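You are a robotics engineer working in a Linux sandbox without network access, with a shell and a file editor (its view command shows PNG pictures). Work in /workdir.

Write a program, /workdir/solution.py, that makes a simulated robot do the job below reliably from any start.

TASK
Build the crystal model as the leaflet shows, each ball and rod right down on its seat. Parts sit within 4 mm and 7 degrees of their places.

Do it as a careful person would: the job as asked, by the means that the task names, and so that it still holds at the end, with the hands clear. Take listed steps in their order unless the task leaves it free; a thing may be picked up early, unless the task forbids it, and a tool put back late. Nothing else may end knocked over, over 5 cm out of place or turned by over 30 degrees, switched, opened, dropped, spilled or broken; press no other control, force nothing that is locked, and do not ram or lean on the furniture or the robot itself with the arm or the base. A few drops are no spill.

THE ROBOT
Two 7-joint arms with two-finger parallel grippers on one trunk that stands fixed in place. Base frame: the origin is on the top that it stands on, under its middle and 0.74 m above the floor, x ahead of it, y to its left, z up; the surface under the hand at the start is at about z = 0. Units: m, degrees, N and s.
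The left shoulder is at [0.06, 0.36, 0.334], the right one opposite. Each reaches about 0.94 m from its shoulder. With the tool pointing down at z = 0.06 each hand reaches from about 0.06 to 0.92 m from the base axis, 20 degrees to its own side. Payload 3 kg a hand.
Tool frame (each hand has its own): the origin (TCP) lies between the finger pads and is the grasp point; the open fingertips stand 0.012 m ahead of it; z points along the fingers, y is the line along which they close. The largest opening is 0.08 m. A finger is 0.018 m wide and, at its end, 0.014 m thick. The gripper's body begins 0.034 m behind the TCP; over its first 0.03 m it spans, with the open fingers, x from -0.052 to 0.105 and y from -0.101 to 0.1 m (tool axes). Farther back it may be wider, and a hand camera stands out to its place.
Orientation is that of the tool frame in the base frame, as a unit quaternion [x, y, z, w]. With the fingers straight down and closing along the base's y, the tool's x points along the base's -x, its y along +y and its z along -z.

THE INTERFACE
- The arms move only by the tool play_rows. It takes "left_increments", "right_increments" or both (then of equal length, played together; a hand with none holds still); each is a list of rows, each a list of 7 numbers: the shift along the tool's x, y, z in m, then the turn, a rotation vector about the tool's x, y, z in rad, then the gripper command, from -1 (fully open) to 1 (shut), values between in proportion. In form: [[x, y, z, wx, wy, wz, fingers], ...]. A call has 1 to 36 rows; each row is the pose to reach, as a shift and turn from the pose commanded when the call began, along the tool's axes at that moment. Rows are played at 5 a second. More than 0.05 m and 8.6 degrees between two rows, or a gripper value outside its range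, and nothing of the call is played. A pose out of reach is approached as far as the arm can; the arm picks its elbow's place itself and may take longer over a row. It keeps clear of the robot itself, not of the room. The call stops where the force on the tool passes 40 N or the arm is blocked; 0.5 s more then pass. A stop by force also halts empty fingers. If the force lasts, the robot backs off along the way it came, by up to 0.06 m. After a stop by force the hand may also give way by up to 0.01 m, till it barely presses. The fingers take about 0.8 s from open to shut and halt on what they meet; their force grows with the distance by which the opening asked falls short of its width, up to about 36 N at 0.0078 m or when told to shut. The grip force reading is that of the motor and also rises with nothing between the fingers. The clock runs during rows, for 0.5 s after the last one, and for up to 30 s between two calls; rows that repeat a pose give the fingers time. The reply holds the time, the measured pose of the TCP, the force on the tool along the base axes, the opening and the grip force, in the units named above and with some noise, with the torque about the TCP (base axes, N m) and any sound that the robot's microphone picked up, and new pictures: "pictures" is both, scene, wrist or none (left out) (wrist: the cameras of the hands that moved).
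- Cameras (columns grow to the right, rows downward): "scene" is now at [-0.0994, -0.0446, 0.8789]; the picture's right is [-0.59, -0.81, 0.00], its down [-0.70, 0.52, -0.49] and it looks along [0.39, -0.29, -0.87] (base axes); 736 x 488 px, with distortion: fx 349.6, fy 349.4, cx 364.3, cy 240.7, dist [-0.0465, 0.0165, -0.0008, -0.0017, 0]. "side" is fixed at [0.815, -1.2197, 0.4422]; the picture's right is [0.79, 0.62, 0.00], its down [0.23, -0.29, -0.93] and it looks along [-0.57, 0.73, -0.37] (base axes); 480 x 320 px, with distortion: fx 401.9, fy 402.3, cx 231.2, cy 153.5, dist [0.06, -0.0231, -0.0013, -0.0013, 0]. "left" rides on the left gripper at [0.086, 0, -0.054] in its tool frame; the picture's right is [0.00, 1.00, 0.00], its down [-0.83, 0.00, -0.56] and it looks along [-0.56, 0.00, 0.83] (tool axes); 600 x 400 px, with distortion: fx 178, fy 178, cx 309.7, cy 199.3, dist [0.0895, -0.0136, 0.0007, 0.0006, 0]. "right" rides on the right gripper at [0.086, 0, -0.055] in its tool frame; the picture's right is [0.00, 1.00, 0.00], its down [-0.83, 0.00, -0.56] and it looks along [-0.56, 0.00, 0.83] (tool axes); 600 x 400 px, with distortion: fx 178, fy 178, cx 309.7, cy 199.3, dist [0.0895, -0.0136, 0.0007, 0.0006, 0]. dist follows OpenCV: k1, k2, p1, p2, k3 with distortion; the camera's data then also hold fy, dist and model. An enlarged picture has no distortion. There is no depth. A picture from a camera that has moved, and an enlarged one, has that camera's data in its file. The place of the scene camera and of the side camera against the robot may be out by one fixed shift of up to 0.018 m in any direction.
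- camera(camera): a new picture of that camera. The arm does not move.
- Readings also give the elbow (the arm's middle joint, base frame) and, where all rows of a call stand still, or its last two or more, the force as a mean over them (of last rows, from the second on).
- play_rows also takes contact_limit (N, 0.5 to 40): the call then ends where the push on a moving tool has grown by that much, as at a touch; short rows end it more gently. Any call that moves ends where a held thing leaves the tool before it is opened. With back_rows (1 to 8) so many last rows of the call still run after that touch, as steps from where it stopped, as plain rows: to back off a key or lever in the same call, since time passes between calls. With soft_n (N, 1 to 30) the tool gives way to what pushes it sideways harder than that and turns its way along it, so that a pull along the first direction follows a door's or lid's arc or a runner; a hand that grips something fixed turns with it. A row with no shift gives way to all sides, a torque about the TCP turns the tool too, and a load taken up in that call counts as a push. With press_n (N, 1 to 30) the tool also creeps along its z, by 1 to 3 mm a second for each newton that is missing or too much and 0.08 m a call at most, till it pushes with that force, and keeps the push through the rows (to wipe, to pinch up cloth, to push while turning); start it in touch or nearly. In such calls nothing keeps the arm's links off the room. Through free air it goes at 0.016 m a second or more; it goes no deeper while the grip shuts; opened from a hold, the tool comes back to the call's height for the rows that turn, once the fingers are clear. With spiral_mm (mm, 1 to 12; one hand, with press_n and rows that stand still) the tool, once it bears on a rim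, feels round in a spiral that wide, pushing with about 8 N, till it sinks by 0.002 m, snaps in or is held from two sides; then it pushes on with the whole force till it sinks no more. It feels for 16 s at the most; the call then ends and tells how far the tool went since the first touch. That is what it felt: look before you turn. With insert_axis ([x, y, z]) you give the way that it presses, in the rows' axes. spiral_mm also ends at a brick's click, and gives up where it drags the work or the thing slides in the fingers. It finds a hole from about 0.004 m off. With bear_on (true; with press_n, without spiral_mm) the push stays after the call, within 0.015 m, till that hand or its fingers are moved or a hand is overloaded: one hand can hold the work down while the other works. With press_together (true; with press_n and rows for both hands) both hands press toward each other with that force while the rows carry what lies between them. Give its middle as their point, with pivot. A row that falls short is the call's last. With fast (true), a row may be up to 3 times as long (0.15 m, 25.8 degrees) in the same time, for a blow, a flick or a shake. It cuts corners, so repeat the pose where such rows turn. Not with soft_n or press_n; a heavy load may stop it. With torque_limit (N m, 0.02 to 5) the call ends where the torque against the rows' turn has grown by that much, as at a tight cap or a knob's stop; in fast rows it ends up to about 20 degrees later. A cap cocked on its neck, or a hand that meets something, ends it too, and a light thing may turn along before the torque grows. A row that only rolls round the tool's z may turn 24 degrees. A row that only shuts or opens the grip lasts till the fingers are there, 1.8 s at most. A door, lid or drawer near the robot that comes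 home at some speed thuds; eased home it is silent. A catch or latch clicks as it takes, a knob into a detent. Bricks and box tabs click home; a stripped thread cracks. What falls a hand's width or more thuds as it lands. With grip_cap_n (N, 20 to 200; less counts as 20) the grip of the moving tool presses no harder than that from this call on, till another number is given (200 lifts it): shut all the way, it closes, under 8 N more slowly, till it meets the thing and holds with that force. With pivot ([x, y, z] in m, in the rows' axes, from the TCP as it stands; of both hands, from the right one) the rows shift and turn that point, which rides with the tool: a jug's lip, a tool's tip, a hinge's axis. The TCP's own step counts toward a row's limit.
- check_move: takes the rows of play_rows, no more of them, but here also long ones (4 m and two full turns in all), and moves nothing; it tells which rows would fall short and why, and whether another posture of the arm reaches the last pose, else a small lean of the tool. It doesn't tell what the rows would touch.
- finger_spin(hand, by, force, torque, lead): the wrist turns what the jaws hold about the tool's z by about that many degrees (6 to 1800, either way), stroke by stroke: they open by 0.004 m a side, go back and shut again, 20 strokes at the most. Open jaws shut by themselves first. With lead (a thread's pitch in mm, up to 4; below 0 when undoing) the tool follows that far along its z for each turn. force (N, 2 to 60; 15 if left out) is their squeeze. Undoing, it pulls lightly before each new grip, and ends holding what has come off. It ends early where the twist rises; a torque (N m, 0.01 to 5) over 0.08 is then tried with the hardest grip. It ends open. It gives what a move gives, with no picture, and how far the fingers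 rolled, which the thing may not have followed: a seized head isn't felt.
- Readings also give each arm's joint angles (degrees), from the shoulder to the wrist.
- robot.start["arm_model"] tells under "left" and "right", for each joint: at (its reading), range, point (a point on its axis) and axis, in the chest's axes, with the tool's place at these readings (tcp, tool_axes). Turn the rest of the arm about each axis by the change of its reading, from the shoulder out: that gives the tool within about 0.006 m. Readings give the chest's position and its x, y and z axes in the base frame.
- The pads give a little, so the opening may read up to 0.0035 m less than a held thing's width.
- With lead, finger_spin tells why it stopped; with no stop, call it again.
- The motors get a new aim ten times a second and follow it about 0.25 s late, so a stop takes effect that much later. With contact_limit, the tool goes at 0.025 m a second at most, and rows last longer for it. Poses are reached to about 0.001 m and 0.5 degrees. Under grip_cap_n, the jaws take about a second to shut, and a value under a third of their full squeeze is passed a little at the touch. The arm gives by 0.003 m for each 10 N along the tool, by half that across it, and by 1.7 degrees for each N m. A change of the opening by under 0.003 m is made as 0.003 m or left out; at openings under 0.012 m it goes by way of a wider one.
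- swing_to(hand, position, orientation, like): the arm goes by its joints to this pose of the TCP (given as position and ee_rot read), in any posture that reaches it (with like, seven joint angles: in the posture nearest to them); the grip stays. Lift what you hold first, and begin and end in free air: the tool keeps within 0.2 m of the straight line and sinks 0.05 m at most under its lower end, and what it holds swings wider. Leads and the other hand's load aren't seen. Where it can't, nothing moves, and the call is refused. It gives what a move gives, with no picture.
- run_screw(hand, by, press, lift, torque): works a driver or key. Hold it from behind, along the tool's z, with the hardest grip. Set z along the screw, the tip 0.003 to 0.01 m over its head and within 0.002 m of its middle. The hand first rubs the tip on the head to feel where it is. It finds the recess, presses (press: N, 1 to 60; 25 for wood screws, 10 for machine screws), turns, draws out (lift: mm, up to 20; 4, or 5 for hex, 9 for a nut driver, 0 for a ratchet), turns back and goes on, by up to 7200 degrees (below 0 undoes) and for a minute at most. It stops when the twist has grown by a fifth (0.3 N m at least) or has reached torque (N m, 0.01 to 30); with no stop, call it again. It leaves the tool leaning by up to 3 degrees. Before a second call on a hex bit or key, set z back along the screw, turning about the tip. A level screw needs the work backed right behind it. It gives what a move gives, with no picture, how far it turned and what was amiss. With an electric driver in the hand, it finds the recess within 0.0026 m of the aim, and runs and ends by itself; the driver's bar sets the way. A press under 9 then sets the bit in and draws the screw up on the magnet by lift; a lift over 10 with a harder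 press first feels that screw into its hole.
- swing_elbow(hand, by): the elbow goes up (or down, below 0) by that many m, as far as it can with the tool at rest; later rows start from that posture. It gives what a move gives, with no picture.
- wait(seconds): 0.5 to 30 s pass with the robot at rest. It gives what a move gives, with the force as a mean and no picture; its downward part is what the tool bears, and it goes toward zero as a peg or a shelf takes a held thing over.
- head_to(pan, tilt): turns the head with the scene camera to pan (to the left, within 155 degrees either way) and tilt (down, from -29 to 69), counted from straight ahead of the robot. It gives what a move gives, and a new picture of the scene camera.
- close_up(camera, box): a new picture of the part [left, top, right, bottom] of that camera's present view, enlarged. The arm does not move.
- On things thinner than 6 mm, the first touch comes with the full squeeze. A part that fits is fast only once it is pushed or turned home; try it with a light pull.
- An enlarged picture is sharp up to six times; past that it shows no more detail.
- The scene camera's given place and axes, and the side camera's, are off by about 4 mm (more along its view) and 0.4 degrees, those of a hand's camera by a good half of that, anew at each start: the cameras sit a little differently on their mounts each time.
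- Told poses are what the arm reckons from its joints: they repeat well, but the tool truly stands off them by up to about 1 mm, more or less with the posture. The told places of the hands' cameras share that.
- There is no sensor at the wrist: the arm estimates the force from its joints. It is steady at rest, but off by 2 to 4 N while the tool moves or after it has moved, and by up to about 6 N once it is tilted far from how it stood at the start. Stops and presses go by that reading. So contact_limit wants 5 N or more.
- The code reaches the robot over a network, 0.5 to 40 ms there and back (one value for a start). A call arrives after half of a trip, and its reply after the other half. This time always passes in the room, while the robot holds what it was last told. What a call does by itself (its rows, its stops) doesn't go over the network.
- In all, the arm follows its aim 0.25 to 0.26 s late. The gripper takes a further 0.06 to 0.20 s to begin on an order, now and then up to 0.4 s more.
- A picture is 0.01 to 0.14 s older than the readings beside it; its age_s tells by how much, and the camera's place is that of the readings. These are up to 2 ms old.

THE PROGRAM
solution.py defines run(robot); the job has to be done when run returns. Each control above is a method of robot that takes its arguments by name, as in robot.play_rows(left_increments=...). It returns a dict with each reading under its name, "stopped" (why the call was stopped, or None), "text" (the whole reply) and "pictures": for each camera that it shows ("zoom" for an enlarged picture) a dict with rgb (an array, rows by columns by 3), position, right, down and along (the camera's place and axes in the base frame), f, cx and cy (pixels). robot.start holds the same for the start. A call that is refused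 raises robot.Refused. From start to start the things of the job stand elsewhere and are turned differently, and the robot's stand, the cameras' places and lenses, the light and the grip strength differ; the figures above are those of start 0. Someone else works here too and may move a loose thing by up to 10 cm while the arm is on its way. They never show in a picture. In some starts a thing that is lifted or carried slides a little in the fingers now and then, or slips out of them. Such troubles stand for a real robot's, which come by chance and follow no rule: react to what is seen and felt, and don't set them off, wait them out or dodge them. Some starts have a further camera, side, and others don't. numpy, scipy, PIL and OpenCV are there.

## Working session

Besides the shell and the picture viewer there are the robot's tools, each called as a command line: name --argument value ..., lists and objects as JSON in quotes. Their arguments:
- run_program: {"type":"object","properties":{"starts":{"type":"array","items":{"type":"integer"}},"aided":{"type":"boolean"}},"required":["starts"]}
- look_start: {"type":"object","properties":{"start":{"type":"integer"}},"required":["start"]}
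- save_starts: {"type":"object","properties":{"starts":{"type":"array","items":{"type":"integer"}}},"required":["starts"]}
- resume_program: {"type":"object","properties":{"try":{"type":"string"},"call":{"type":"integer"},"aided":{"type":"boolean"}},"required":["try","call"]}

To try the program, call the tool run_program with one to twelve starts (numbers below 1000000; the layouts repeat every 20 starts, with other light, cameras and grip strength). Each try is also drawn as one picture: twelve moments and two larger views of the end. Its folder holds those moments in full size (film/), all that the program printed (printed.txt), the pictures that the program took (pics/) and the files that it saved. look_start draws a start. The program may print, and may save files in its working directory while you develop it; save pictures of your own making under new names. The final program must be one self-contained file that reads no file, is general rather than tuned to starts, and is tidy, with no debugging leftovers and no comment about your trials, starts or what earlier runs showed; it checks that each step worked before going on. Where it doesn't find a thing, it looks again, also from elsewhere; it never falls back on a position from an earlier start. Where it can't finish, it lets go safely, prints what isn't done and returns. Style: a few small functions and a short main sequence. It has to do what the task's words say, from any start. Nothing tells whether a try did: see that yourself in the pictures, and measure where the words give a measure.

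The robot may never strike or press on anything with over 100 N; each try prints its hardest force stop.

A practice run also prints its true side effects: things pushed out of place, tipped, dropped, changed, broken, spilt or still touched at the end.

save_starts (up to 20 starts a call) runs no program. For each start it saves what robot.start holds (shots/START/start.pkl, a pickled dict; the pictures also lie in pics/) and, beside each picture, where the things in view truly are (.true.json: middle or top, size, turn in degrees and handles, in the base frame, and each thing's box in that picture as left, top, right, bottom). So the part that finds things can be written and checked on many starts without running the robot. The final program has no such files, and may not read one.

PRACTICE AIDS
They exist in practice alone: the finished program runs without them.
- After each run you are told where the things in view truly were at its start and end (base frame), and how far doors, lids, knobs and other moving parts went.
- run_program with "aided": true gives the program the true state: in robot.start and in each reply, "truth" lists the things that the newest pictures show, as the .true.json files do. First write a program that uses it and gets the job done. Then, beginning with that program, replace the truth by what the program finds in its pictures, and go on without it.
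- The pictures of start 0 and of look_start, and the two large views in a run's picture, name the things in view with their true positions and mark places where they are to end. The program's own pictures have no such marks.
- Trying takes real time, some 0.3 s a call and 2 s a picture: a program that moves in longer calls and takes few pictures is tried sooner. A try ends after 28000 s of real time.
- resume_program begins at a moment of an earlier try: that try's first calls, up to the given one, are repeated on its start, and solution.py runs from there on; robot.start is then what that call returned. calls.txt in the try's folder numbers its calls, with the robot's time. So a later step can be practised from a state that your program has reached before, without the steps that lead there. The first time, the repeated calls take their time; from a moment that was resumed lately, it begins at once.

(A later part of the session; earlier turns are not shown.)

```bash
cd /workdir; ls runs | tail -8; grep -E "TROUBLE|STOCK|TOOK|PUT|short|check|swing" runs/014_start6/log.txt | cut -c1-230
```

```text
013_start13
013_start5
014_start11
014_start17
014_start18
014_start5
014_start6
014_start7
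[  26   35.3]   check right hand would fall short: row 18, 19, 20, 21, 22, 23 (row 18: joint 2, 4, 7 at its end (1 is at the shoulder); short by 0.004 m and 76.0 degrees; another posture of the arm reaches the last pose)
[  26   35.3] #2 STOCK cpu 11.4 mount (-0.4 1.3 -1.2 3.5 -1.9 0.2) {'green ball': 8, 'red ball': 2, 'stemmed ball': 4, 'centre rod': 1, 'corner rod': 4, 'frame': 1} built 0 []
[  34   61.3] TOOK green ball cpu 2.0 posture [  0.51 -53.49   8.46   0.     0.31  -0.  ] load (1.0 -0.0 7.9)
[  45   72.7]   short 0.2
[  48   75.6] PUT green ball 1 cpu 0.4 posture [  0.2  -19.68 -10.22   0.     0.3   -0.  ]
[  50   78.4]   swing_elbow 0  (249.3 -427.7 108.8)  F [0.3, -0.7, -1.4] gap 0.0499 q [101  69 -94 174  72  82 -40] elb [ 0.09 -0.06  0.46]  ['right hand out of reach, approached as far as the arm can: row 1']
[  57   89.1] TOOK green ball cpu 1.9 posture [  0.47 -49.97   4.95  -0.     0.     0.  ] load (0.3 0.0 2.7)
[  59   91.8]   swing_elbow 0  (361.0 -718.1 67.4)  F [0.3, -1.9, -1.5] gap 0.0361 q [-38  18 -11 143  10  20 -12] elb [ 0.19 -0.48  0.61]  
[  69  100.9]   short 0.3
[  72  104.4] PUT green ball 2 cpu 0.4 posture [  0.29 -44.93  -0.4    0.    -0.07   0.  ]
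[  74  106.5]   swing_elbow 0  (266.7 -566.5 101.2)  F [-1.6, -2.2, -0.2] gap 0.0499 q [  82   18 -109  173   61   18  -41] elb [ 0.15 -0.3   0.64]  ['right hand out of reach, approached as far as the arm can: row 1']
[  81  118.8] TOOK red ball cpu 0.8 posture [  0.55 -56.42 101.45  -0.     0.    -0.  ] load (0.1 0.0 3.6)
[  93  130.0]   short 0.7
[  96  134.3] PUT red ball 3 cpu 0.5 posture [  0.29 -25.09 100.39  -0.    -0.04   0.  ]
[  98  137.3]   swing_elbow 0  (326.0 -484.6 101.1)  F [-0.4, -0.7, -0.1] gap 0.0476 q [ 122   11 -139  173   33   18 -124] elb [ 0.11 -0.33  0.66]  ['right hand out of reach, approached as far as the arm can: row 1']
[ 105  148.1] TOOK green ball cpu 1.8 posture [  0.42 -45.38  60.56   0.     0.    -0.  ] load (0.2 -0.0 8.3)
[ 107  149.2]   swing_elbow 0  (357.6 -661.5 71.8)  F [0.3, -1.9, -1.2] gap 0.0361 q [  91  -17 -142  150  -32   20  -37] elb [ 0.11 -0.51  0.62]  ['right hand out of reach, approached as far as the arm can: row 1']
[ 117  157.8]   short 1.0
[ 120  160.8] PUT green ball 4 cpu 0.4 posture [ 0.33 -7.74 67.48  0.   -0.01  0.  ]
[ 122  163.6]   swing_elbow 0  (386.4 -404.0 108.1)  F [-0.2, -1.1, 0.8] gap 0.0501 q [ 45 -10 -60 168 -27  19 -50] elb [ 0.1  -0.42  0.65]  ['right hand out of reach, approached as far as the arm can: row 1']
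[ 129  174.6] TROUBLE in take : the green ball slipped out of the fingers
[ 132  179.2]   swing_elbow 0  (368.9 -877.4 132.5)  F [-1.1, -0.9, -0.9] gap 0.0239 q [-50  25  -9 116   6  39 -48] elb [ 0.18 -0.53  0.58]  ['right hand out of reach, approached as far as the arm can: row 1']
[ 147  194.2] #28 STOCK cpu 8.6 mount (-0.4 1.3 -1.2 3.5 -1.9 0.2) {'green ball': 5, 'red ball': 1, 'stemmed ball': 4, 'centre rod': 1, 'corner rod': 4, 'frame': 1} built 4 [('green ball', '(381.5 -878.7 25.0)', 41)]
[ 155  219.2] TOOK green ball cpu 1.8 posture [  0.5  -44.83 -15.33  -0.     0.    -0.  ] load (0.2 -0.0 8.4)
[ 166  226.3]   short 0.6
[ 169  229.7] PUT green ball 5 cpu 0.4 posture [  0.39 -28.18 -16.84  -0.    -0.01   0.  ]
[ 178  241.3] TOOK centre rod cpu 0.4 posture [ 0.3  26.08  3.95 -0.    0.17 -0.  ] load (-6.7 0.0 43.5)
[ 191  251.0]   short 1.3
[ 195  254.4] PUT centre rod 6 cpu 0.7 posture [  0.29 -25.07  10.08  -0.     0.18  -0.  ]
[ 204  268.1] TOOK stemmed ball cpu 0.8 posture [ 0.33  6.77 98.18  0.01 -0.59 -0.  ] load (0.3 0.0 2.6)
[ 206  269.2]   swing_elbow 0  (385.4 -321.3 158.4)  F [0.3, -0.2, -0.8] gap 0.0343 q [  40  -15  -48  161   28   46 -133] elb [ 0.08 -0.43  0.65]  ['right hand out of reach, approached as far as the arm can: row 1']
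[ 218  279.9]   short 0.3
[ 222  283.6] PUT stemmed ball 7 cpu 0.7 posture [  0.24 -34.97 110.    -0.    -0.6    0.  ]
[ 224  285.9]   swing_elbow 0  (255.9 -496.8 172.5)  F [0.1, -1.3, -0.8] gap 0.0483 q [ -32  -28  -24  172   20   57 -140] elb [-0.03 -0.35  0.65]  ['right hand out of reach, approached as far as the arm can: row 1']
[ 232  297.3] TROUBLE in take : the stemmed ball slipped out of the fingers
[ 235  301.4]   swing_elbow 0  (384.5 -138.9 218.5)  F [-0.6, -2.1, -0.6] gap 0.0239 q [ -8 -15  48 147  -4  54 -50] elb [ 0.04 -0.3   0.65]  ['right hand out of reach, approached as far as the arm can: row 1']
[ 239  307.8]   swing_elbow 0  (372.9 -128.8 369.6)  F [0.5, -2.4, -0.5] gap 0.0239 q [  4 -21  24 131  17  86  22] elb [ 0.01 -0.33  0.66]  ['right hand out of reach, approached as far as the arm can: row 1']
[ 251  318.8] #52 STOCK cpu 9.4 mount (-0.4 1.3 -1.2 3.5 -1.9 0.2) {'green ball': 4, 'red ball': 1, 'stemmed ball': 3, 'centre rod': 0, 'corner rod': 4, 'frame': 1} built 7 [('green ball', '(381.5 -878.6 25.2)', 40), ('stemmed bal
[ 260  343.5] TOOK stemmed ball cpu 0.9 posture [ 0.34 17.13 73.11  0.    0.31 -0.  ] load (-0.5 0.0 3.3)
[ 273  352.0]   short -1.0
[ 277  354.9] PUT stemmed ball 8 cpu 0.7 posture [  0.26 -12.36  72.69   0.     0.3   -0.  ]
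[ 286  365.6] TOOK stemmed ball cpu 0.7 posture [ 0.36 24.34 20.39 -0.01  0.17 -0.  ] load (0.4 0.0 3.0)
[ 300  377.5]   short 7.8
[ 313  384.9]   short 7.8
[ 326  392.1]   short 8.1
[ 339  399.5]   short 6.1
[ 352  407.3]   short 5.8
[ 353  408.9] TROUBLE in put : the stemmed ball did not go onto its seat
[ 358  417.5]   swing_elbow 0  (374.3 -949.3 370.3)  F [0.8, -0.8, 0.4] gap 0.0347 q [-42  29 -21  73  -7  88 -60] elb [ 0.2  -0.53  0.57]  ['right hand out of reach, approached as far as the arm can: row 1']
[ 370  430.8] #92 STOCK cpu 8.4 mount (-0.4 1.3 -1.2 3.5 -1.9 0.2) {'green ball': 4, 'red ball': 1, 'stemmed ball': 1, 'centre rod': 0, 'corner rod': 4, 'frame': 1} built 8 [('green ball', '(381.8 -878.3 25.5)', 40), ('stemmed bal
[ 384  453.0]   short 5.4
[ 397  460.5]   short 5.1
[ 410  468.1]   short 4.3
[ 423  475.8]   short 3.3
[ 436  483.5]   short 2.3
[ 437  485.0] TROUBLE in put : the stemmed ball did not go onto its seat
[ 453  505.5] #123 STOCK cpu 8.0 mount (-0.4 1.3 -1.2 3.5 -1.9 0.2) {'green ball': 4, 'red ball': 1, 'stemmed ball': 1, 'centre rod': 0, 'corner rod': 4, 'frame': 1} built 8 [('green ball', '(381.6 -878.6 25.8)', 39), ('stemmed ba
[ 466  526.6]   short 1.3
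[ 470  529.5] TROUBLE in put : the stemmed ball does not sit on its seat
[ 487  548.1] #131 STOCK cpu 9.3 mount (-0.4 1.3 -1.2 3.5 -1.9 0.2) {'green ball': 4, 'red ball': 1, 'stemmed ball': 2, 'centre rod': 0, 'corner rod': 4, 'frame': 1} built 9 [('green ball', '(381.7 -878.4 25.6)', 40), ('stemmed ba
[ 488  548.1]   check right hand would fall short: row 16, 17, 18, 19, 20, 21, 22, 23, 24, 25, 26, 27, 28 (row 16: the arm would meet the robot's body; short by 0.0 m and 40.0 degrees; another posture of the arm reaches the last p
[ 489  548.1]   check right hand would fall short: row 16, 17, 18, 19, 20, 21, 22, 23, 24, 25, 26, 27, 28 (row 16: the arm would meet the robot's body; short by 0.0 m and 40.0 degrees; another posture of the arm reaches the last p
[ 498  569.8] TOOK stemmed ball cpu 0.7 posture [ 0.35 36.38 23.71 -0.01  0.32 -0.  ] load (0.1 0.0 8.1)
[ 511  580.7]   short 11.2
[ 523  586.5]   short 11.6
[ 535  592.6]   short -0.4
[ 539  595.9] PUT stemmed ball 10 cpu 1.6 posture [  0.36 -18.85  19.03   0.43   1.65  -0.  ]
[ 549  613.1] TOOK corner rod cpu 0.7 posture [  0.21  10.63 139.21  -0.01  -0.59  -0.  ] load (21.5 0.0 35.8)
[ 551  614.6]   swing_elbow 0  (265.5 -321.3 157.2)  F [0.6, -1.0, -0.7] gap 0.0092 q [  22  -25  -28  170    6   61 -154] elb [ 0.01 -0.42  0.65]  ['right hand out of reach, approached as far as the arm can: row 1']
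[ 563  623.4]   short 0.8
[ 567  626.8] PUT corner rod 11 cpu 0.6 posture [  0.2  -19.17 138.88   0.    -0.56  -0.  ]
[ 576  638.1] TOOK corner rod cpu 0.8 posture [ 0.3  47.16 42.75  0.    0.17 -0.  ] load (-6.4 0.0 41.3)
[ 591  655.1]   short 2.8
[ 603  661.3]   short 19.8
[ 615  667.9]   short 1.8
[ 619  671.2] PUT corner rod 12 cpu 2.3 posture [  0.29 -44.55  44.78  -0.01   0.17  -0.  ]
[ 628  682.5] TOOK corner rod cpu 0.6 posture [ 0.26 38.11 21.87 -0.01  0.18 -0.  ] load (-6.5 0.0 41.6)
[ 630  683.8]   swing_elbow 0  (266.0 -198.7 156.6)  F [-0.9, -0.7, -0.4] gap 0.0099 q [ 17 -30  30 174  16  43 -30] elb [-0.04 -0.35  0.64]  ['right hand out of reach, approached as far as the arm can: row 1']
[ 642  692.6]   short 1.9
[ 646  695.5] PUT corner rod 13 cpu 0.8 posture [ 0.33 -7.9  23.    0.    0.17 -0.  ]
[ 655  705.7] TOOK corner rod cpu 0.5 posture [ 0.23 26.15  3.89  0.01  0.32 -0.  ] load (-11.8 -0.0 39.8)
[ 668  718.2]   short 1.5
[ 672  721.5] PUT corner rod 14 cpu 0.9 posture [  0.39 -28.16  -1.62   0.01   0.31  -0.  ]
[ 683  732.4] TOOK frame cpu 0.3 posture [  0.49 -58.34 -28.07  -0.     0.26  -0.  ] load (-2.6 -70.3 10.4)
[ 701  746.5]   short 2.1
[ 702  748.2] TROUBLE in put : a move was stopped: out of reach
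[ 718  767.8] #201 STOCK cpu 6.5 mount (-0.4 1.3 -1.2 3.5 -1.9 0.2) {'green ball': 4, 'red ball': 1, 'stemmed ball': 0, 'centre rod': 0, 'corner rod': 0, 'frame': 0} built 14 [('green ball', '(382.2 -878.4 25.7)', 40)]
```

```bash
cd /workdir; head -50 runs/014_start7/log.txt | cut -c1-260
```

```text
[   2    6.6]   play 17  (372.6 -130.5 369.9) err (-0.2 0.3 0.3) F [0.6, -1.0, -1.1] gap 0.08 q [ -1 -22  29 131  18  87  20] elb [ 0.01 -0.32  0.65]  
[   5    9.4]   play 11  (432.8 -351.3 370.0) err (-0.0 -0.5 0.1) F [0.6, -0.5, -0.2] gap 0.08 q [-12 -20  12 132   3  88  -2] elb [ 0.03 -0.34  0.66]  
[   8   12.0]   play 10  (371.6 -550.1 368.8) err (-1.2 0.7 -1.2) F [0.5, -0.1, -0.1] gap 0.08 q [-22 -23  -4 135 -10  86 -23] elb [ 0.01 -0.35  0.66]  
[  11   14.6]   play 10  (432.8 -751.3 369.7) err (-0.0 -0.5 0.1) F [-1.1, 0.1, -1.0] gap 0.08 q [-28   6 -14 104 -11  85 -40] elb [ 0.15 -0.43  0.64]  
[  14   17.2]   play 10  (372.7 -950.9 371.2) err (-0.1 -0.1 1.5) F [0.3, 0.4, -0.8] gap 0.08 q [-43  30 -20  73  -7  88 -60] elb [ 0.2  -0.53  0.57]  
[  18   24.7]   play 25  (436.6 -406.2 294.7) err (-0.7 0.7 -0.4) F [0.1, 0.1, 0.4] gap 0.08 q [ -7 -14   9 138 -18  78 -36] elb [ 0.07 -0.35  0.66]  
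[  21   30.1]   play 24  (511.5 -637.8 253.3) err (-0.3 -0.5 -0.7) F [-1.8, -0.1, -0.5] gap 0.08 q [-25  29  -8  89   2 104  -4] elb [ 0.26 -0.46  0.57]  
[  24   35.1]   play 22  (302.9 -690.1 296.0) err (0.2 0.9 0.9) F [-1.2, 0.9, -0.9] gap 0.08 q [-38  -7 -23 130  14  82  30] elb [ 0.07 -0.41  0.66]  
[  26   35.1]   check right hand would fall short: row 18, 19, 20, 21, 22, 23 (row 18: joint 2, 7 at its end (1 is at the shoulder); short by 0.003 m and 64.0 degrees; another posture of the arm reaches the last pose)
[  26   35.1] #0 calibrate base share 0.97 d (-1.6 -1.8 -4.1) rot [0. 0. 0.] tilt 0.0 true-est (0.2 -0.7 -0.7) tilt 0
[  26   35.1] #1 calibrate base share 0.97 d (0.0 0.0 -0.2) rot [0. 0. 0.] tilt 0.0 true-est (0.2 -0.7 -0.5) tilt 0
[  26   35.1] #2 STOCK cpu 10.6 mount (-0.3 -2.2 4.3 1.3 -2.9 -1.2) {'green ball': 8, 'red ball': 2, 'stemmed ball': 4, 'centre rod': 0, 'corner rod': 5, 'frame': 1} built 0 []
[  26   35.1] TROUBLE in take : no green ball can be brought to its seat
[  27   49.6]   play 2  (302.8 -690.1 296.0) err (-0.1 0.0 0.0) F [-1.0, 0.9, -0.8] gap 0.08 q [-38  -7 -23 130  14  82  30] elb [ 0.07 -0.41  0.66]  
[  28   51.3]   play 6  (302.9 -691.2 355.8) err (0.1 -1.1 -0.2) F [0.2, 0.6, -1.5] gap 0.08 q [-38 -10 -23 124  13  90  33] elb [ 0.06 -0.4   0.66]  
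[  29   56.0]   play 21  (373.1 -950.0 368.5) err (0.3 0.8 -1.1) F [-0.3, 0.5, 0.0] gap 0.08 q [-44  30 -18  73  -8  89 -60] elb [ 0.2  -0.54  0.57]  
[  32   58.6]   play 10  (433.5 -750.6 369.9) err (0.7 0.2 0.3) F [-0.4, -0.1, 0.7] gap 0.08 q [-30   6 -13 104 -11  84 -40] elb [ 0.15 -0.43  0.64]  
[  35   61.2]   play 10  (372.2 -551.7 369.4) err (-0.6 -0.9 -0.5) F [-0.3, -0.5, -0.7] gap 0.08 q [-25 -23  -2 134  -9  86 -24] elb [ 0.02 -0.34  0.66]  
[  38   63.8]   play 10  (433.9 -350.6 370.1) err (1.1 0.2 0.5) F [0.3, -0.6, -1.0] gap 0.08 q [-13 -20  13 132   4  87  -2] elb [ 0.03 -0.33  0.66]  
[  41   66.6]   play 11  (372.4 -130.6 371.3) err (-0.4 0.2 1.2) F [0.9, 0.4, -0.2] gap 0.08 q [ -2 -23  30 131  18  87  20] elb [ 0.01 -0.32  0.65]  
[  43   66.6] #3 STOCK cpu 9.1 mount (-0.3 -2.2 4.3 1.3 -2.9 -1.2) {'green ball': 8, 'red ball': 2, 'stemmed ball': 4, 'centre rod': 0, 'corner rod': 5, 'frame': 1} built 0 []
[  43   66.6] TROUBLE in take : no green ball can be brought to its seat
[  44   78.5]   play 2  (372.5 -130.8 371.4) err (0.1 -0.2 0.1) F [0.9, 0.4, 0.0] gap 0.08 q [ -2 -23  30 131  19  87  20] elb [ 0.01 -0.32  0.65]  
[  45   80.2]   play 6  (372.2 -131.0 431.0) err (-0.3 -0.2 -0.4) F [-1.2, -0.2, 0.0] gap 0.08 q [ -2 -24  28 123  18  96  21] elb [ 0.   -0.32  0.65]  
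[  46   81.9]   play 6  (372.8 -130.5 430.8) err (-0.0 0.3 -0.2) F [-1.0, -0.5, 0.0] gap 0.08 q [ -2 -23  28 123  18  96  21] elb [ 0.   -0.32  0.65]  
[  49   84.7]   play 11  (432.4 -351.7 430.7) err (-0.4 -0.9 -0.1) F [0.3, 0.1, -0.8] gap 0.08 q [-12 -22  11 124   3  96  -2] elb [ 0.02 -0.34  0.66]  
[  52   87.5]   play 11  (372.3 -550.2 430.9) err (-0.5 0.6 0.2) F [-0.1, 0.8, 0.5] gap 0.08 q [-22 -24  -3 126 -10  95 -24] elb [ 0.01 -0.34  0.66]  
[  55   90.3]   play 11  (433.4 -751.3 431.0) err (0.6 -0.5 0.1) F [0.0, -0.7, -0.2] gap 0.08 q [-29   6 -14  96 -11  93 -42] elb [ 0.15 -0.43  0.64]  
[  58   93.2]   play 11  (372.0 -950.5 432.4) err (-0.8 0.3 1.4) F [0.8, -0.3, -0.8] gap 0.08 q [-44  31 -20  62  -7  98 -62] elb [ 0.21 -0.54  0.56]  
[  60   93.2] #4 STOCK cpu 10.0 mount (-0.3 -2.2 4.3 1.3 -2.9 -1.2) {'green ball': 8, 'red ball': 2, 'stemmed ball': 4, 'centre rod': 0, 'corner rod': 5, 'frame': 1} built 0 []
[  60   93.2] TROUBLE in take : no green ball can be brought to its seat
[  61  106.0]   play 2  (372.2 -950.3 432.4) err (0.2 0.2 0.0) F [0.9, -0.2, -0.6] gap 0.08 q [-44  31 -20  62  -7  98 -62] elb [ 0.2  -0.54  0.57]  
[  62  107.7]   play 6  (372.9 -950.5 492.4) err (0.7 -0.2 0.0) F [1.0, 1.1, -0.1] gap 0.08 q [-48  39 -20  38  -5 112 -66] elb [ 0.21 -0.57  0.53]  
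[  63  109.8]   play 8  (373.0 -950.6 492.2) err (0.2 0.2 -0.2) F [0.4, 1.2, -1.1] gap 0.08 q [-48  41 -20  35  -5 114 -66] elb [ 0.22 -0.58  0.52]  
[  66  112.8]   play 12  (431.6 -749.8 493.3) err (-1.2 1.0 1.1) F [-0.4, -0.8, -0.6] gap 0.08 q [-28   6 -15  86 -11 102 -44] elb [ 0.15 -0.43  0.64]  
[  69  115.8]   play 12  (372.3 -551.5 492.7) err (-0.5 -0.7 -0.6) F [1.5, -0.1, -0.1] gap 0.08 q [-20 -23  -5 117 -10 104 -25] elb [ 0.01 -0.35  0.66]  
[  72  118.8]   play 12  (433.2 -351.0 492.7) err (0.4 -0.2 0.0) F [1.1, -1.0, 0.2] gap 0.08 q [-11 -20   9 113   3 106  -2] elb [ 0.03 -0.34  0.66]  
[  75  121.8]   play 12  (372.1 -131.2 493.0) err (-0.7 -0.4 0.3) F [-0.2, -1.2, 0.6] gap 0.08 q [ -2 -23  26 114  17 105  22] elb [ 0.01 -0.32  0.65]  
[  77  121.8] #5 STOCK cpu 8.3 mount (-0.3 -2.2 4.3 1.3 -2.9 -1.2) {'green ball': 0, 'red ball': 0, 'stemmed ball': 4, 'centre rod': 1, 'corner rod': 4, 'frame': 1} built 0 []
[  77  121.8] TROUBLE in take : no green ball can be brought to its seat
[  78  131.1]   play 2  (372.3 -131.5 492.9) err (0.2 -0.3 -0.1) F [-0.2, -1.4, 0.5] gap 0.08 q [ -2 -23  26 114  17 105  22] elb [ 0.01 -0.32  0.65]  
[  79  132.7]   play 5  (372.3 -130.4 552.4) err (0.0 1.1 -0.5) F [-0.2, -1.2, -1.2] gap 0.08 q [ -2 -20  26 103  16 113  25] elb [ 0.02 -0.32  0.66]  
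[  80  135.2]   play 10  (372.8 -131.2 552.5) err (-0.0 -0.4 0.1) F [0.0, -1.1, -1.2] gap 0.08 q [ -2 -20  26 103  16 113  24] elb [ 0.02 -0.32  0.66]  
[  83  138.4]   play 13  (433.8 -350.4 553.9) err (1.0 0.4 1.4) F [0.0, 0.2, 0.0] gap 0.08 q [-10 -18   9 102   2 114  -1] elb [ 0.04 -0.34  0.66]  
[  86  141.6]   play 13  (373.4 -550.8 555.1) err (0.6 -0.0 1.2) F [1.3, -1.1, -0.8] gap 0.08 q [-20 -20  -4 105 -10 112 -26] elb [ 0.03 -0.35  0.66]  
[  89  144.8]   play 13  (433.6 -751.0 553.7) err (0.8 -0.2 -1.4) F [0.9, 0.8, -0.7] gap 0.08 q [-28  10 -15  71 -11 112 -46] elb [ 0.17 -0.44  0.63]  
[  92  147.2]   play 13  (403.4 -880.2 553.2) err (30.6 70.6 -0.5) F [-0.2, 0.0, -1.2] gap 0.08 q [-44  40 -18  26  -6 125 -62] elb [ 0.23 -0.56  0.53]  ['right hand out of reach, approached as far as the arm can: row 9 (row 9: the arm is stretched; short by 0
[  92  147.2] Traceback (most recent call last):
  File "solution.py", line 1087, in run
    take(bench, seat)
```

```bash
cd /workdir; grep -E "TROUBLE|STOCK|TOOK|PUT|short|check" runs/014_start11/log.txt | cut -c1-330; grep -n -B12 -A3 "does not sit" runs/014_start11/log.txt | cut -c1-220
```

```text
[  26   34.3]   check right hand would fall short: row 18, 19, 20, 21, 22, 23 (row 18: joint 2, 7 at its end (1 is at the shoulder); short by 0.003 m and 55.0 degrees; another posture of the arm reaches the last pose)
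[  26   34.3] #2 STOCK cpu 11.1 mount (1.0 -0.8 -3.7 0.6 0.8 1.4) {'green ball': 8, 'red ball': 2, 'stemmed ball': 4, 'centre rod': 1, 'corner rod': 4, 'frame': 1} built 0 []
[  34   60.2] TOOK green ball cpu 2.2 posture [  0.59 -53.25   8.27  -0.01   0.31  -0.  ] load (-0.3 0.0 8.4)
[  45   69.6]   short -0.3
[  48   72.7] PUT green ball 1 cpu 0.4 posture [  0.23 -35.68   5.52  -0.01   0.31  -0.  ]
[  57   85.4] TOOK red ball cpu 0.8 posture [  0.63 -56.38 101.41   0.    -0.    -0.  ] load (-0.5 0.0 4.5)
[  69   95.2]   short 0.7
[  72   98.1] PUT red ball 2 cpu 0.5 posture [  0.33 -39.17  99.17   0.    -0.05   0.  ]
[  80  111.0] TOOK green ball cpu 2.1 posture [  0.67 -58.76  88.8   -0.     0.31  -0.  ] load (-0.5 0.0 8.1)
[  91  119.3]   short 0.2
[  94  122.6] PUT green ball 3 cpu 0.5 posture [  0.33 -55.89  86.01  -0.     0.3   -0.  ]
[ 102  136.1] TOOK green ball cpu 1.9 posture [  0.54 -49.74   4.97   0.    -0.     0.  ] load (0.1 0.0 3.0)
[ 113  145.2]   short 1.4
[ 116  148.3] PUT green ball 4 cpu 0.4 posture [  0.35 -22.52   7.23   0.    -0.02   0.  ]
[ 124  159.7] TOOK green ball cpu 1.5 posture [  0.5  -45.57  45.11   0.01  -0.     0.  ] load (0.4 0.0 8.3)
[ 135  166.5]   short 0.4
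[ 138  169.6] PUT green ball 5 cpu 0.4 posture [  0.43 -40.37  40.26   0.02  -0.01   0.  ]
[ 147  180.9] TOOK centre rod cpu 0.4 posture [ 0.32 14.55 45.45  0.    0.   -0.  ] load (0.0 -0.0 44.2)
[ 160  191.7]   short -1.7
[ 164  194.5] TROUBLE in put : the centre rod does not sit on its seat
[ 181  212.4] #41 STOCK cpu 8.3 mount (1.0 -0.8 -3.7 0.6 0.8 1.4) {'green ball': 4, 'red ball': 1, 'stemmed ball': 4, 'centre rod': 1, 'corner rod': 4, 'frame': 1} built 6 [('centre rod', '(369.1 -525.2 34.1)', 82)]
[ 191  234.4] TOOK stemmed ball cpu 1.0 posture [ 0.41 24.95 19.9   0.    0.17 -0.  ] load (0.1 -0.0 3.1)
[ 204  247.2]   short -0.7
[ 208  250.1] PUT stemmed ball 7 cpu 0.7 posture [  0.27 -47.89  18.     0.01   0.17  -0.  ]
[ 217  264.3] TOOK stemmed ball cpu 0.8 posture [ 0.39 16.71 58.52 -0.    0.18 -0.  ] load (-0.4 0.0 3.9)
[ 230  274.8]   short 11.3
[ 243  281.8]   short 10.5
[ 256  288.8]   short 10.5
[ 268  294.5]   short 17.9
[ 274  296.9]   play 3  (309.9 -497.6 144.1) err (3.3 1.8 6.4) tip (2.6 0.8 6.3) F [-1.3, 0.5, 0.9] gap 0.034 q [ 15 -37 -62 174 -57  39 -21] elb [-0.08 -0.47  0.61]  ["right hand out of reach, approached as far as the arm can: row 1 (row 1: the arm would meet the robot's body; short by 0.003 m and 1.0 degrees)"]
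[ 279  298.1]   play 3  (309.0 -498.7 143.0) err (2.7 0.6 13.8) tip (1.6 -0.6 13.8) F [-1.7, 1.0, 0.6] gap 0.034 q [ 15 -37 -62 174 -58  38 -22] elb [-0.08 -0.47  0.61]  ["right hand out of reach, approached as far as the arm can: row 1 (row 1: the arm would meet the robot's body; short by 0.009 m and 1.0 degrees)"]
[ 279  298.1] TROUBLE in put : a move was stopped: out of reach
[ 296  319.3] #81 STOCK cpu 7.5 mount (1.0 -0.8 -3.7 0.6 0.8 1.4) {'green ball': 2, 'red ball': 1, 'stemmed ball': 2, 'centre rod': 0, 'corner rod': 4, 'frame': 1} built 7 []
[ 310  341.0]   short -0.3
[ 314  344.3] PUT stemmed ball 8 cpu 0.8 posture [  0.29 -29.11  89.37  -0.03  -0.03   0.  ]
[ 324  355.4] TOOK stemmed ball cpu 0.7 posture [ 0.38 -1.14 76.35 -0.    0.   -0.  ] load (-0.1 -0.0 2.8)
[ 338  367.7]   short 0.2
[ 342  370.6] PUT stemmed ball 9 cpu 0.8 posture [  0.37 -47.56  92.48   0.02   0.    -0.  ]
[ 352  384.0] TOOK stemmed ball cpu 0.5 posture [ 0.38  8.15 52.01 -0.   -0.    0.  ] load (0.3 -0.0 2.9)
[ 365  393.1]   short 11.5
[ 377  399.4]   short -0.3
[ 381  402.6] PUT stemmed ball 10 cpu 1.5 posture [  0.38 -32.17  61.83  -0.     0.02  -0.  ]
[ 390  413.1] TOOK corner rod cpu 0.8 posture [  0.26  -2.2  -12.81  -0.     0.31  -0.  ] load (-12.3 -0.0 40.4)
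[ 397  417.1] TROUBLE in put : a move was stopped: stopped in row 3 (right hand): the force on the tool passed its limit at 40 N (the readings are from after the stop); the commanded pose is now the measured one
[ 413  438.1] #115 STOCK cpu 8.0 mount (1.0 -0.8 -3.7 0.6 0.8 1.4) {'green ball': 3, 'red ball': 1, 'stemmed ball': 0, 'centre rod': 1, 'corner rod': 3, 'frame': 1} built 10 [('centre rod', '(360.9 -542.5 37.9)', 83)]
[ 417  451.3] TROUBLE in put : the corner rod was not made out in the fingers
[ 433  469.7] #117 STOCK cpu 8.8 mount (1.0 -0.8 -3.7 0.6 0.8 1.4) {'green ball': 3, 'red ball': 1, 'stemmed ball': 0, 'centre rod': 1, 'corner rod': 3, 'frame': 1} built 10 [('centre rod', '(361.2 -541.6 34.6)', 73)]
[ 440  488.2] TROUBLE in put : a move was stopped: stopped in row 19 (right hand): the force on the tool passed its limit at 44 N (the readings are from after the stop); the commanded pose is now the measured one
[ 458  512.4] #121 STOCK cpu 8.1 mount (1.0 -0.8 -3.7 0.6 0.8 1.4) {'green ball': 3, 'red ball': 1, 'stemmed ball': 0, 'centre rod': 1, 'corner rod': 3, 'frame': 1} built 10 [('centre rod', '(360.7 -541.2 34.6)', 76)]
[ 472  534.5]   short 2.7
[ 475  536.3] TROUBLE in put : the corner rod was not made out in the fingers
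[ 491  557.5] #129 STOCK cpu 8.3 mount (1.0 -0.8 -3.7 0.6 0.8 1.4) {'green ball': 3, 'red ball': 1, 'stemmed ball': 0, 'centre rod': 1, 'corner rod': 3, 'frame': 1} built 10 [('centre rod', '(361.9 -542.7 37.9)', 71)]
130-[ 153  186.3] #35 spot_model base share 0.78 d (-0.3 0.8 0.4) rot [ 0.   0.  -0.4] tilt 0.0 true-est (-1.0 0.2 -1.3) tilt 0
131-[ 153  186.3] #36 spot_model* base share 0.81 d (0.3 0.0 0.0) rot [0. 0. 0.] tilt 0.0 true-est (-1.3 0.2 -1.3) tilt 0
132-[ 154  188.2]   play 5  (329.6 -563.7 194.4) err (0.2 0.1 0.1) tip (0.5 -0.2 0.0) F [-0.5, 0.8, 2.4] gap 0.0081 q [-57 -19  25 158  -1  50 -34] elb [ 0.07 -0.32  0.66]  
133-[ 156  188.2] #37 spot_load centre rod share 0.54 d (-4.4 0.4 6.4) rot [ 0.1  2.3 -0.8] tilt 2.2 
134-[ 158  188.2] #38 spot_model base share 0.82 d (0.0 -0.5 -0.7) rot [ 0.  0. -0.] tilt 0.0 true-est (-1.4 0.7 -0.6) tilt 0
135-[ 158  188.2] #39 spot_model* base share 0.61 d (-0.1 0.2 0.0) rot [0. 0. 0.] tilt 0.0 true-est (-1.3 0.5 -0.6) tilt 0
136-[ 159  189.7]   play 3  (323.6 -564.3 192.1) err (-0.5 0.1 -0.3) tip (-1.2 0.1 -0.2) F [-1.8, 1.0, 2.7] gap 0.0081 q [-58 -20  25 160   1  48 -36] elb [ 0.07 -0.31  0.66]  
137-[ 160  191.7]   play 7 12 (324.1 -564.6 173.7) err (0.0 -0.2 0.3) tip (0.6 -0.2 0.3) F [-0.3, -0.2, 2.8] gap 0.0081 q [-59 -17  26 161   0  44 -35] elb [ 0.08 -0.32  0.66]  
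138-[ 160  191.7]   short -1.7
139-[ 161  192.8]   play 2  (324.1 -564.7 173.7) err (0.0 -0.1 0.0) F [0.2, -0.1, 2.9] gap 0.024 q [-59 -17  26 161   0  44 -35] elb [ 0.08 -0.32  0.66]  
140-[ 162  194.5]   play 6  (324.4 -563.7 233.6) err (0.3 1.0 -0.1) F [-1.6, -0.6, 2.5] gap 0.024 q [-56 -26  23 158   3  56 -38] elb [ 0.05 -0.28  0.65]  
141-[ 164  194.5] #40 put centre rod share 0.07 d (-0.5 -0.9 -3.5) rot [ 0.1 -2.7  0. ] tilt 2.7 
142:[ 164  194.5] TROUBLE in put : the centre rod does not sit on its seat
143-[ 165  195.8]   play 2  (324.4 -563.7 233.4) err (0.0 0.0 -0.2) F [-1.7, -0.6, 2.5] gap 0.0321 q [-56 -26  23 158   3  56 -38] elb [ 0.05 -0.28  0.65]  
144-[ 166  197.5]   play 6  (324.5 -563.4 293.3) err (0.1 0.3 -0.1) F [-1.0, 1.1, 1.2] gap 0.0321 q [-56 -32  21 153   4  66 -40] elb [ 0.03 -0.26  0.64]  
145-[ 167  201.8]   play 18  (373.1 -949.9 369.2) err (0.4 -0.7 -0.6) F [-1.8, 0.2, 0.8] gap 0.0321 q [-67  29  13  72 -22  91 -52] elb [ 0.17 -0.56  0.57]  
```

View /workdir/runs/014_start11/film.png

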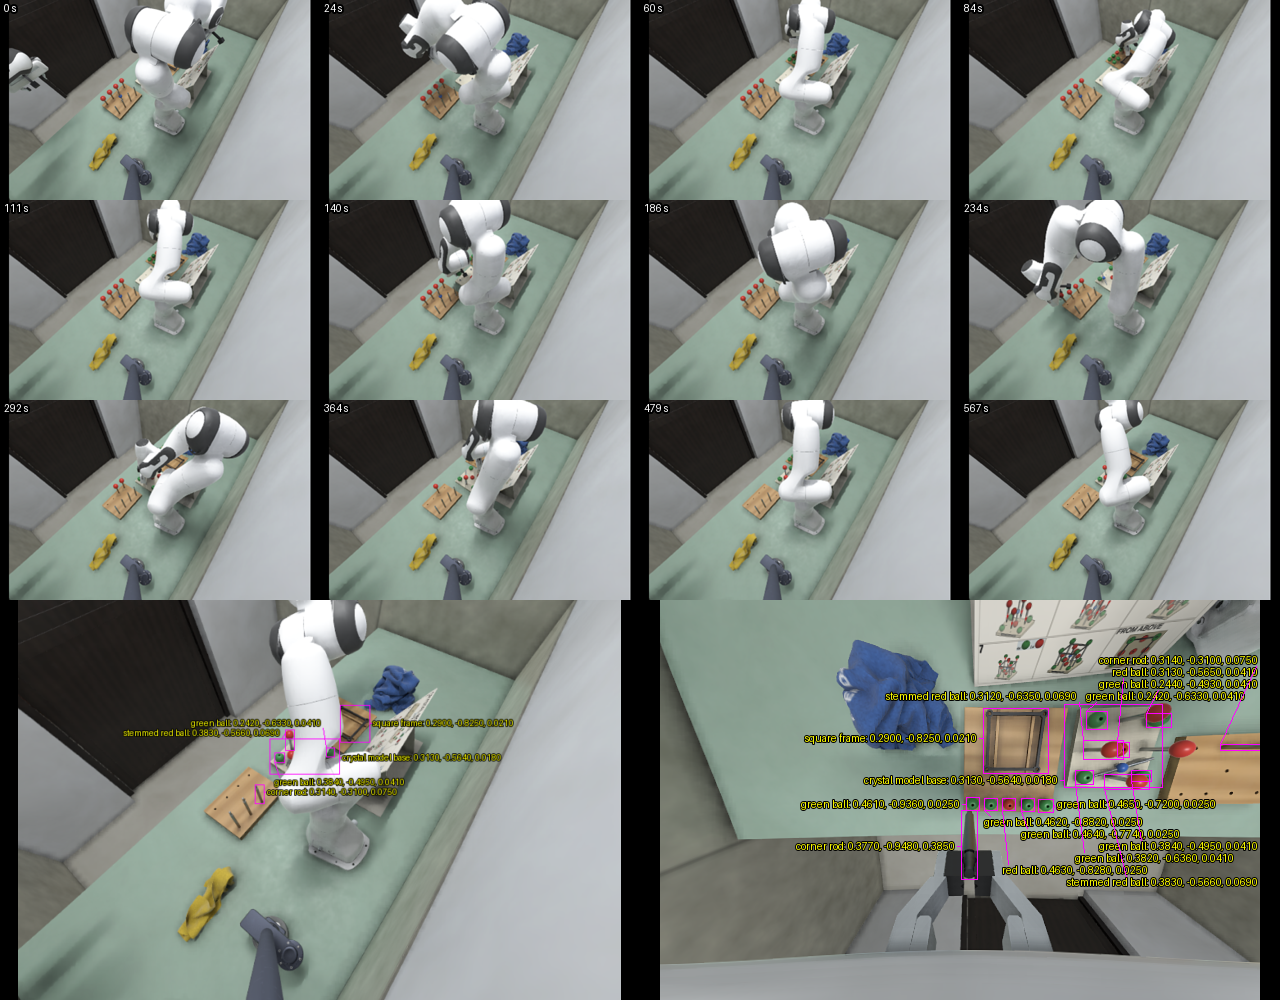

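```bash
cd /workdir; sed -n '118,133p' runs/014_start11/log.txt | cut -c1-200; python3 dev/ov.py 014_start11 3 600 34 37 35:0 38:0;  grep -n -B14 "force on the tool passed" runs/014_start11/log.txt | head -24 | cut -c1-220
```

```text
[ 138  169.6] #32 put green ball share 1.00 d (0.1 0.1 -0.5) rot [ 0.  -0.4  0.1] tilt 0.4 true-est (-1.7 -0.3 0.1) tilt 0
[ 138  169.6] PUT green ball 5 cpu 0.4 posture [  0.43 -40.37  40.26   0.02  -0.01   0.  ]
[ 140  173.9]   play 17  (374.6 -279.2 197.1) err (-0.5 -0.7 0.1) F [-0.3, 0.4, 1.9] gap 0.0246 q [-13 -30  33 167  24  41 -63] elb [-0.02 -0.29  0.64]  
[ 141  174.8]   play 2  (375.2 -278.4 181.8) err (0.1 0.1 -0.2) F [-2.0, 0.8, 1.7] gap 0.0246 q [-14 -27  34 168  24  38 -62] elb [-0.01 -0.3   0.65]  
[ 143  174.8] #33 spot_part centre rod share 0.95 d (-1.3 -0.5 1.1) rot [0. 0. 0.] tilt 0.0 
[ 144  176.1]   play 3  (373.6 -278.6 149.9) err (-0.1 0.4 0.3) F [-0.5, 0.9, 1.8] gap 0.0246 q [-15 -20  36 169  24  29 -62] elb [ 0.03 -0.3   0.65]  
[ 145  178.0]   play 7 10 (373.6 -278.8 124.8) err (-0.1 0.2 0.2) F [-0.3, -0.6, 2.5] gap 0.0246 q [-17 -13  38 169  21  23 -60] elb [ 0.07 -0.31  0.66]  
[ 146  179.2]   play 2  (373.6 -278.8 124.8) err (0.0 0.0 0.0) F [-0.3, -0.6, 2.6] gap 0.0092 q [-17 -13  38 169  21  23 -60] elb [ 0.07 -0.31  0.66]  
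[ 147  180.9]   play 6  (373.3 -278.7 164.2) err (-0.3 0.1 -0.6) tip (-0.3 0.1 -0.6) F [-0.3, 0.2, 0.5] gap 0.0081 q [-15 -23  36 168  25  34 -62] elb [ 0.01 -0.3   0.65]  
[ 147  180.9] TOOK centre rod cpu 0.4 posture [ 0.32 14.55 45.45  0.    0.   -0.  ] load (0.0 -0.0 44.2)
[ 149  186.3]   play 24  (316.1 -566.1 209.4) err (1.7 -1.0 -0.2) tip (1.9 -0.5 -0.2) F [-0.1, -0.6, 1.4] gap 0.0081 q [-52 -28  16 166  11  42 -47] elb [ 0.03 -0.28  0.65]  
[ 151  186.3] #34 spot_load centre rod share 0.68 d (0.6 0.3 14.3) rot [ -0.7 -14.2  -0.2] tilt 14.3 
[ 153  186.3] #35 spot_model base share 0.78 d (-0.3 0.8 0.4) rot [ 0.   0.  -0.4] tilt 0.0 true-est (-1.0 0.2 -1.3) tilt 0
[ 153  186.3] #36 spot_model* base share 0.81 d (0.3 0.0 0.0) rot [0. 0. 0.] tilt 0.0 true-est (-1.3 0.2 -1.3) tilt 0
[ 154  188.2]   play 5  (329.6 -563.7 194.4) err (0.2 0.1 0.1) tip (0.5 -0.2 0.0) F [-0.5, 0.8, 2.4] gap 0.0081 q [-57 -19  25 158  -1  50 -34] elb [ 0.07 -0.32  0.66]  
[ 156  188.2] #37 spot_load centre rod share 0.54 d (-4.4 0.4 6.4) rot [ 0.1  2.3 -0.8] tilt 2.2 
321-[ 381  402.6] #110 put stemmed ball share 0.96 d (0.6 0.4 -0.2) rot [-0.2  0.1 -0.3] tilt 0.2 true-est (-1.0 -0.3 -1.3) tilt 0
322-[ 381  402.6] PUT stemmed ball 10 cpu 1.5 posture [  0.38 -32.17  61.83  -0.     0.02  -0.  ]
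323-[ 383  406.1]   play 10  (317.2 -369.8 177.6) err (-0.5 0.2 0.7) F [0.0, -0.1, 0.9] gap 0.024 q [-15 -26  13 168  10  56   3] elb [-0.   -0.33  0.65]  
324-[ 384  407.0]   play 2  (318.6 -370.1 176.4) err (0.9 -0.1 -0.5) F [-0.5, 0.4, 0.8] gap 0.024 q [-15 -26  13 168  10  56   3] elb [ 0.   -0.33  0.65]  
325-[ 386  407.0] #111 spot_part corner rod share 0.82 d (0.2 -0.2 0.3) rot [0. 0. 0.] tilt 0.0 true-est (-2.0 -0.1 0.3) tilt 0
326-[ 387  408.3]   play 3  (317.3 -370.1 142.0) err (-0.6 0.1 0.4) F [-0.3, 0.1, 0.6] gap 0.024 q [-15 -19  13 169  11  48   3] elb [ 0.04 -0.34  0.66]  
327-[ 388  410.2]   play 7 10 (318.1 -369.9 116.9) err (0.2 0.3 0.3) F [-1.2, 0.1, 1.5] gap 0.024 q [-16 -13  14 169  10  42   3] elb [ 0.07 -0.34  0.66]  
328-[ 389  411.3]   play 2  (318.1 -369.8 116.9) err (0.0 0.1 0.0) F [-1.2, 0.2, 1.6] gap 0.0097 q [-16 -13  14 169  10  42   3] elb [ 0.07 -0.34  0.66]  
329-[ 390  413.1]   play 6  (317.6 -369.9 156.6) err (-0.5 -0.1 -0.3) tip (-0.1 -0.4 -0.3) F [-1.1, 1.3, 0.3] gap 0.0054 q [-15 -22  13 169  10  51   3] elb [ 0.02 -0.33  0.66]  
330-[ 390  413.1] TOOK corner rod cpu 0.8 posture [  0.26  -2.2  -12.81  -0.     0.31  -0.  ] load (-12.3 -0.0 40.4)
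331-[ 392  415.6]   play 10  (245.5 -494.5 207.2) err (0.2 -0.1 -0.5) tip (0.5 -0.5 -0.5) F [-0.3, 0.2, 1.4] gap 0.0054 q [-37 -38  -1 171   2  64   6] elb [-0.04 -0.28  0.64]  
332-[ 394  415.6] #112 spot_load corner rod share 0.42 d (6.9 0.9 2.6) rot [-0.  -0.  -0.5] tilt 0.3 
333-[ 396  415.6] #113 spot_model base share 0.67 d (1.1 -0.1 -0.8) rot [ 0.   0.  -0.3] tilt 0.0 true-est (-1.6 0.9 -0.2) tilt 0
334-[ 396  415.6] #114 spot_model* base share 0.92 d (0.3 -0.3 0.0) rot [0. 0. 0.] tilt 0.0 true-est (-1.9 1.1 -0.2) tilt 0
335:[ 397  417.1]   play 4  (249.1 -496.9 197.1) err (-2.7 3.1 18.0) tip (-2.6 4.0 18.0) F [-0.4, 0.7, 2.3] gap 0.0057 q [-37 -34  -1 171   2  62   6] elb [-0.03 -0.29  0.64] stopped in row 3 (right hand): the force on t
336:[ 397  417.1] TROUBLE in put : a move was stopped: stopped in row 3 (right hand): the force on the tool passed its limit at 40 N (the readings are from after the stop); the commanded pose is now the measured one
--
344-[ 415  451.3]   play 23  (253.8 -496.0 370.2) err (0.2 0.3 0.0) tip (-0.4 0.3 0.0) F [-0.3, 0.6, 2.4] gap 0.0054 q [-34 -48   3 152  -4  93 -17] elb [-0.08 -0.26  0.61]  ['stops so far: 1, the hardest at 40 N']
345-[ 417  451.3] #116 spot_load corner rod share 0.17 d (1.0 0.0 2.2) rot [ 0.1 -1.4 -0. ] tilt 1.1 
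346-[ 417  451.3] TROUBLE in put : the corner rod was not made out in the fingers
347-[ 418  453.1]   play 6  (253.5 -496.1 430.5) err (-0.3 -0.1 0.3) tip (-0.3 -0.1 0.3) F [-0.5, -1.1, 1.6] gap 0.0054 q [-35 -47   3 143  -4 102 -18] elb [-0.08 -0.26  0.61]  ['stops so far: 1, the hardest at 40 N']
348-[ 419  458.4]   play 24  (372.6 -128.6 430.8) err (-0.1 0.6 0.3) tip (0.1 0.6 0.3) F [-1.7, 0.2, 1.2] gap 0.0054 q [-16 -27  39 122  22  98  16] elb [-0.01 -0.28  0.64]  ['stops so far: 1, the hardest at 40 N']
349-[ 422  461.3]   play 11  (432.5 -349.5 430.8) err (-0.2 -0.3 0.0) tip (0.0 -0.5 -0.0) F [-1.5, 0.9, 1.7] gap 0.0054 q [-26 -23  23 124   7  97  -6] elb [ 0.03 -0.31  0.66]  ['stops so far: 1, the hardest at 40 N']
350-[ 425  464.1]   play 11  (372.1 -549.6 430.2) err (-0.6 -0.4 -0.6) tip (-0.4 -0.6 -0.6) F [0.7, 1.0, 1.0] gap 0.0054 q [-35 -24   7 127  -6  94 -28] elb [ 0.02 -0.32  0.66]  ['stops so far: 1, the hardest at 40 N']
```

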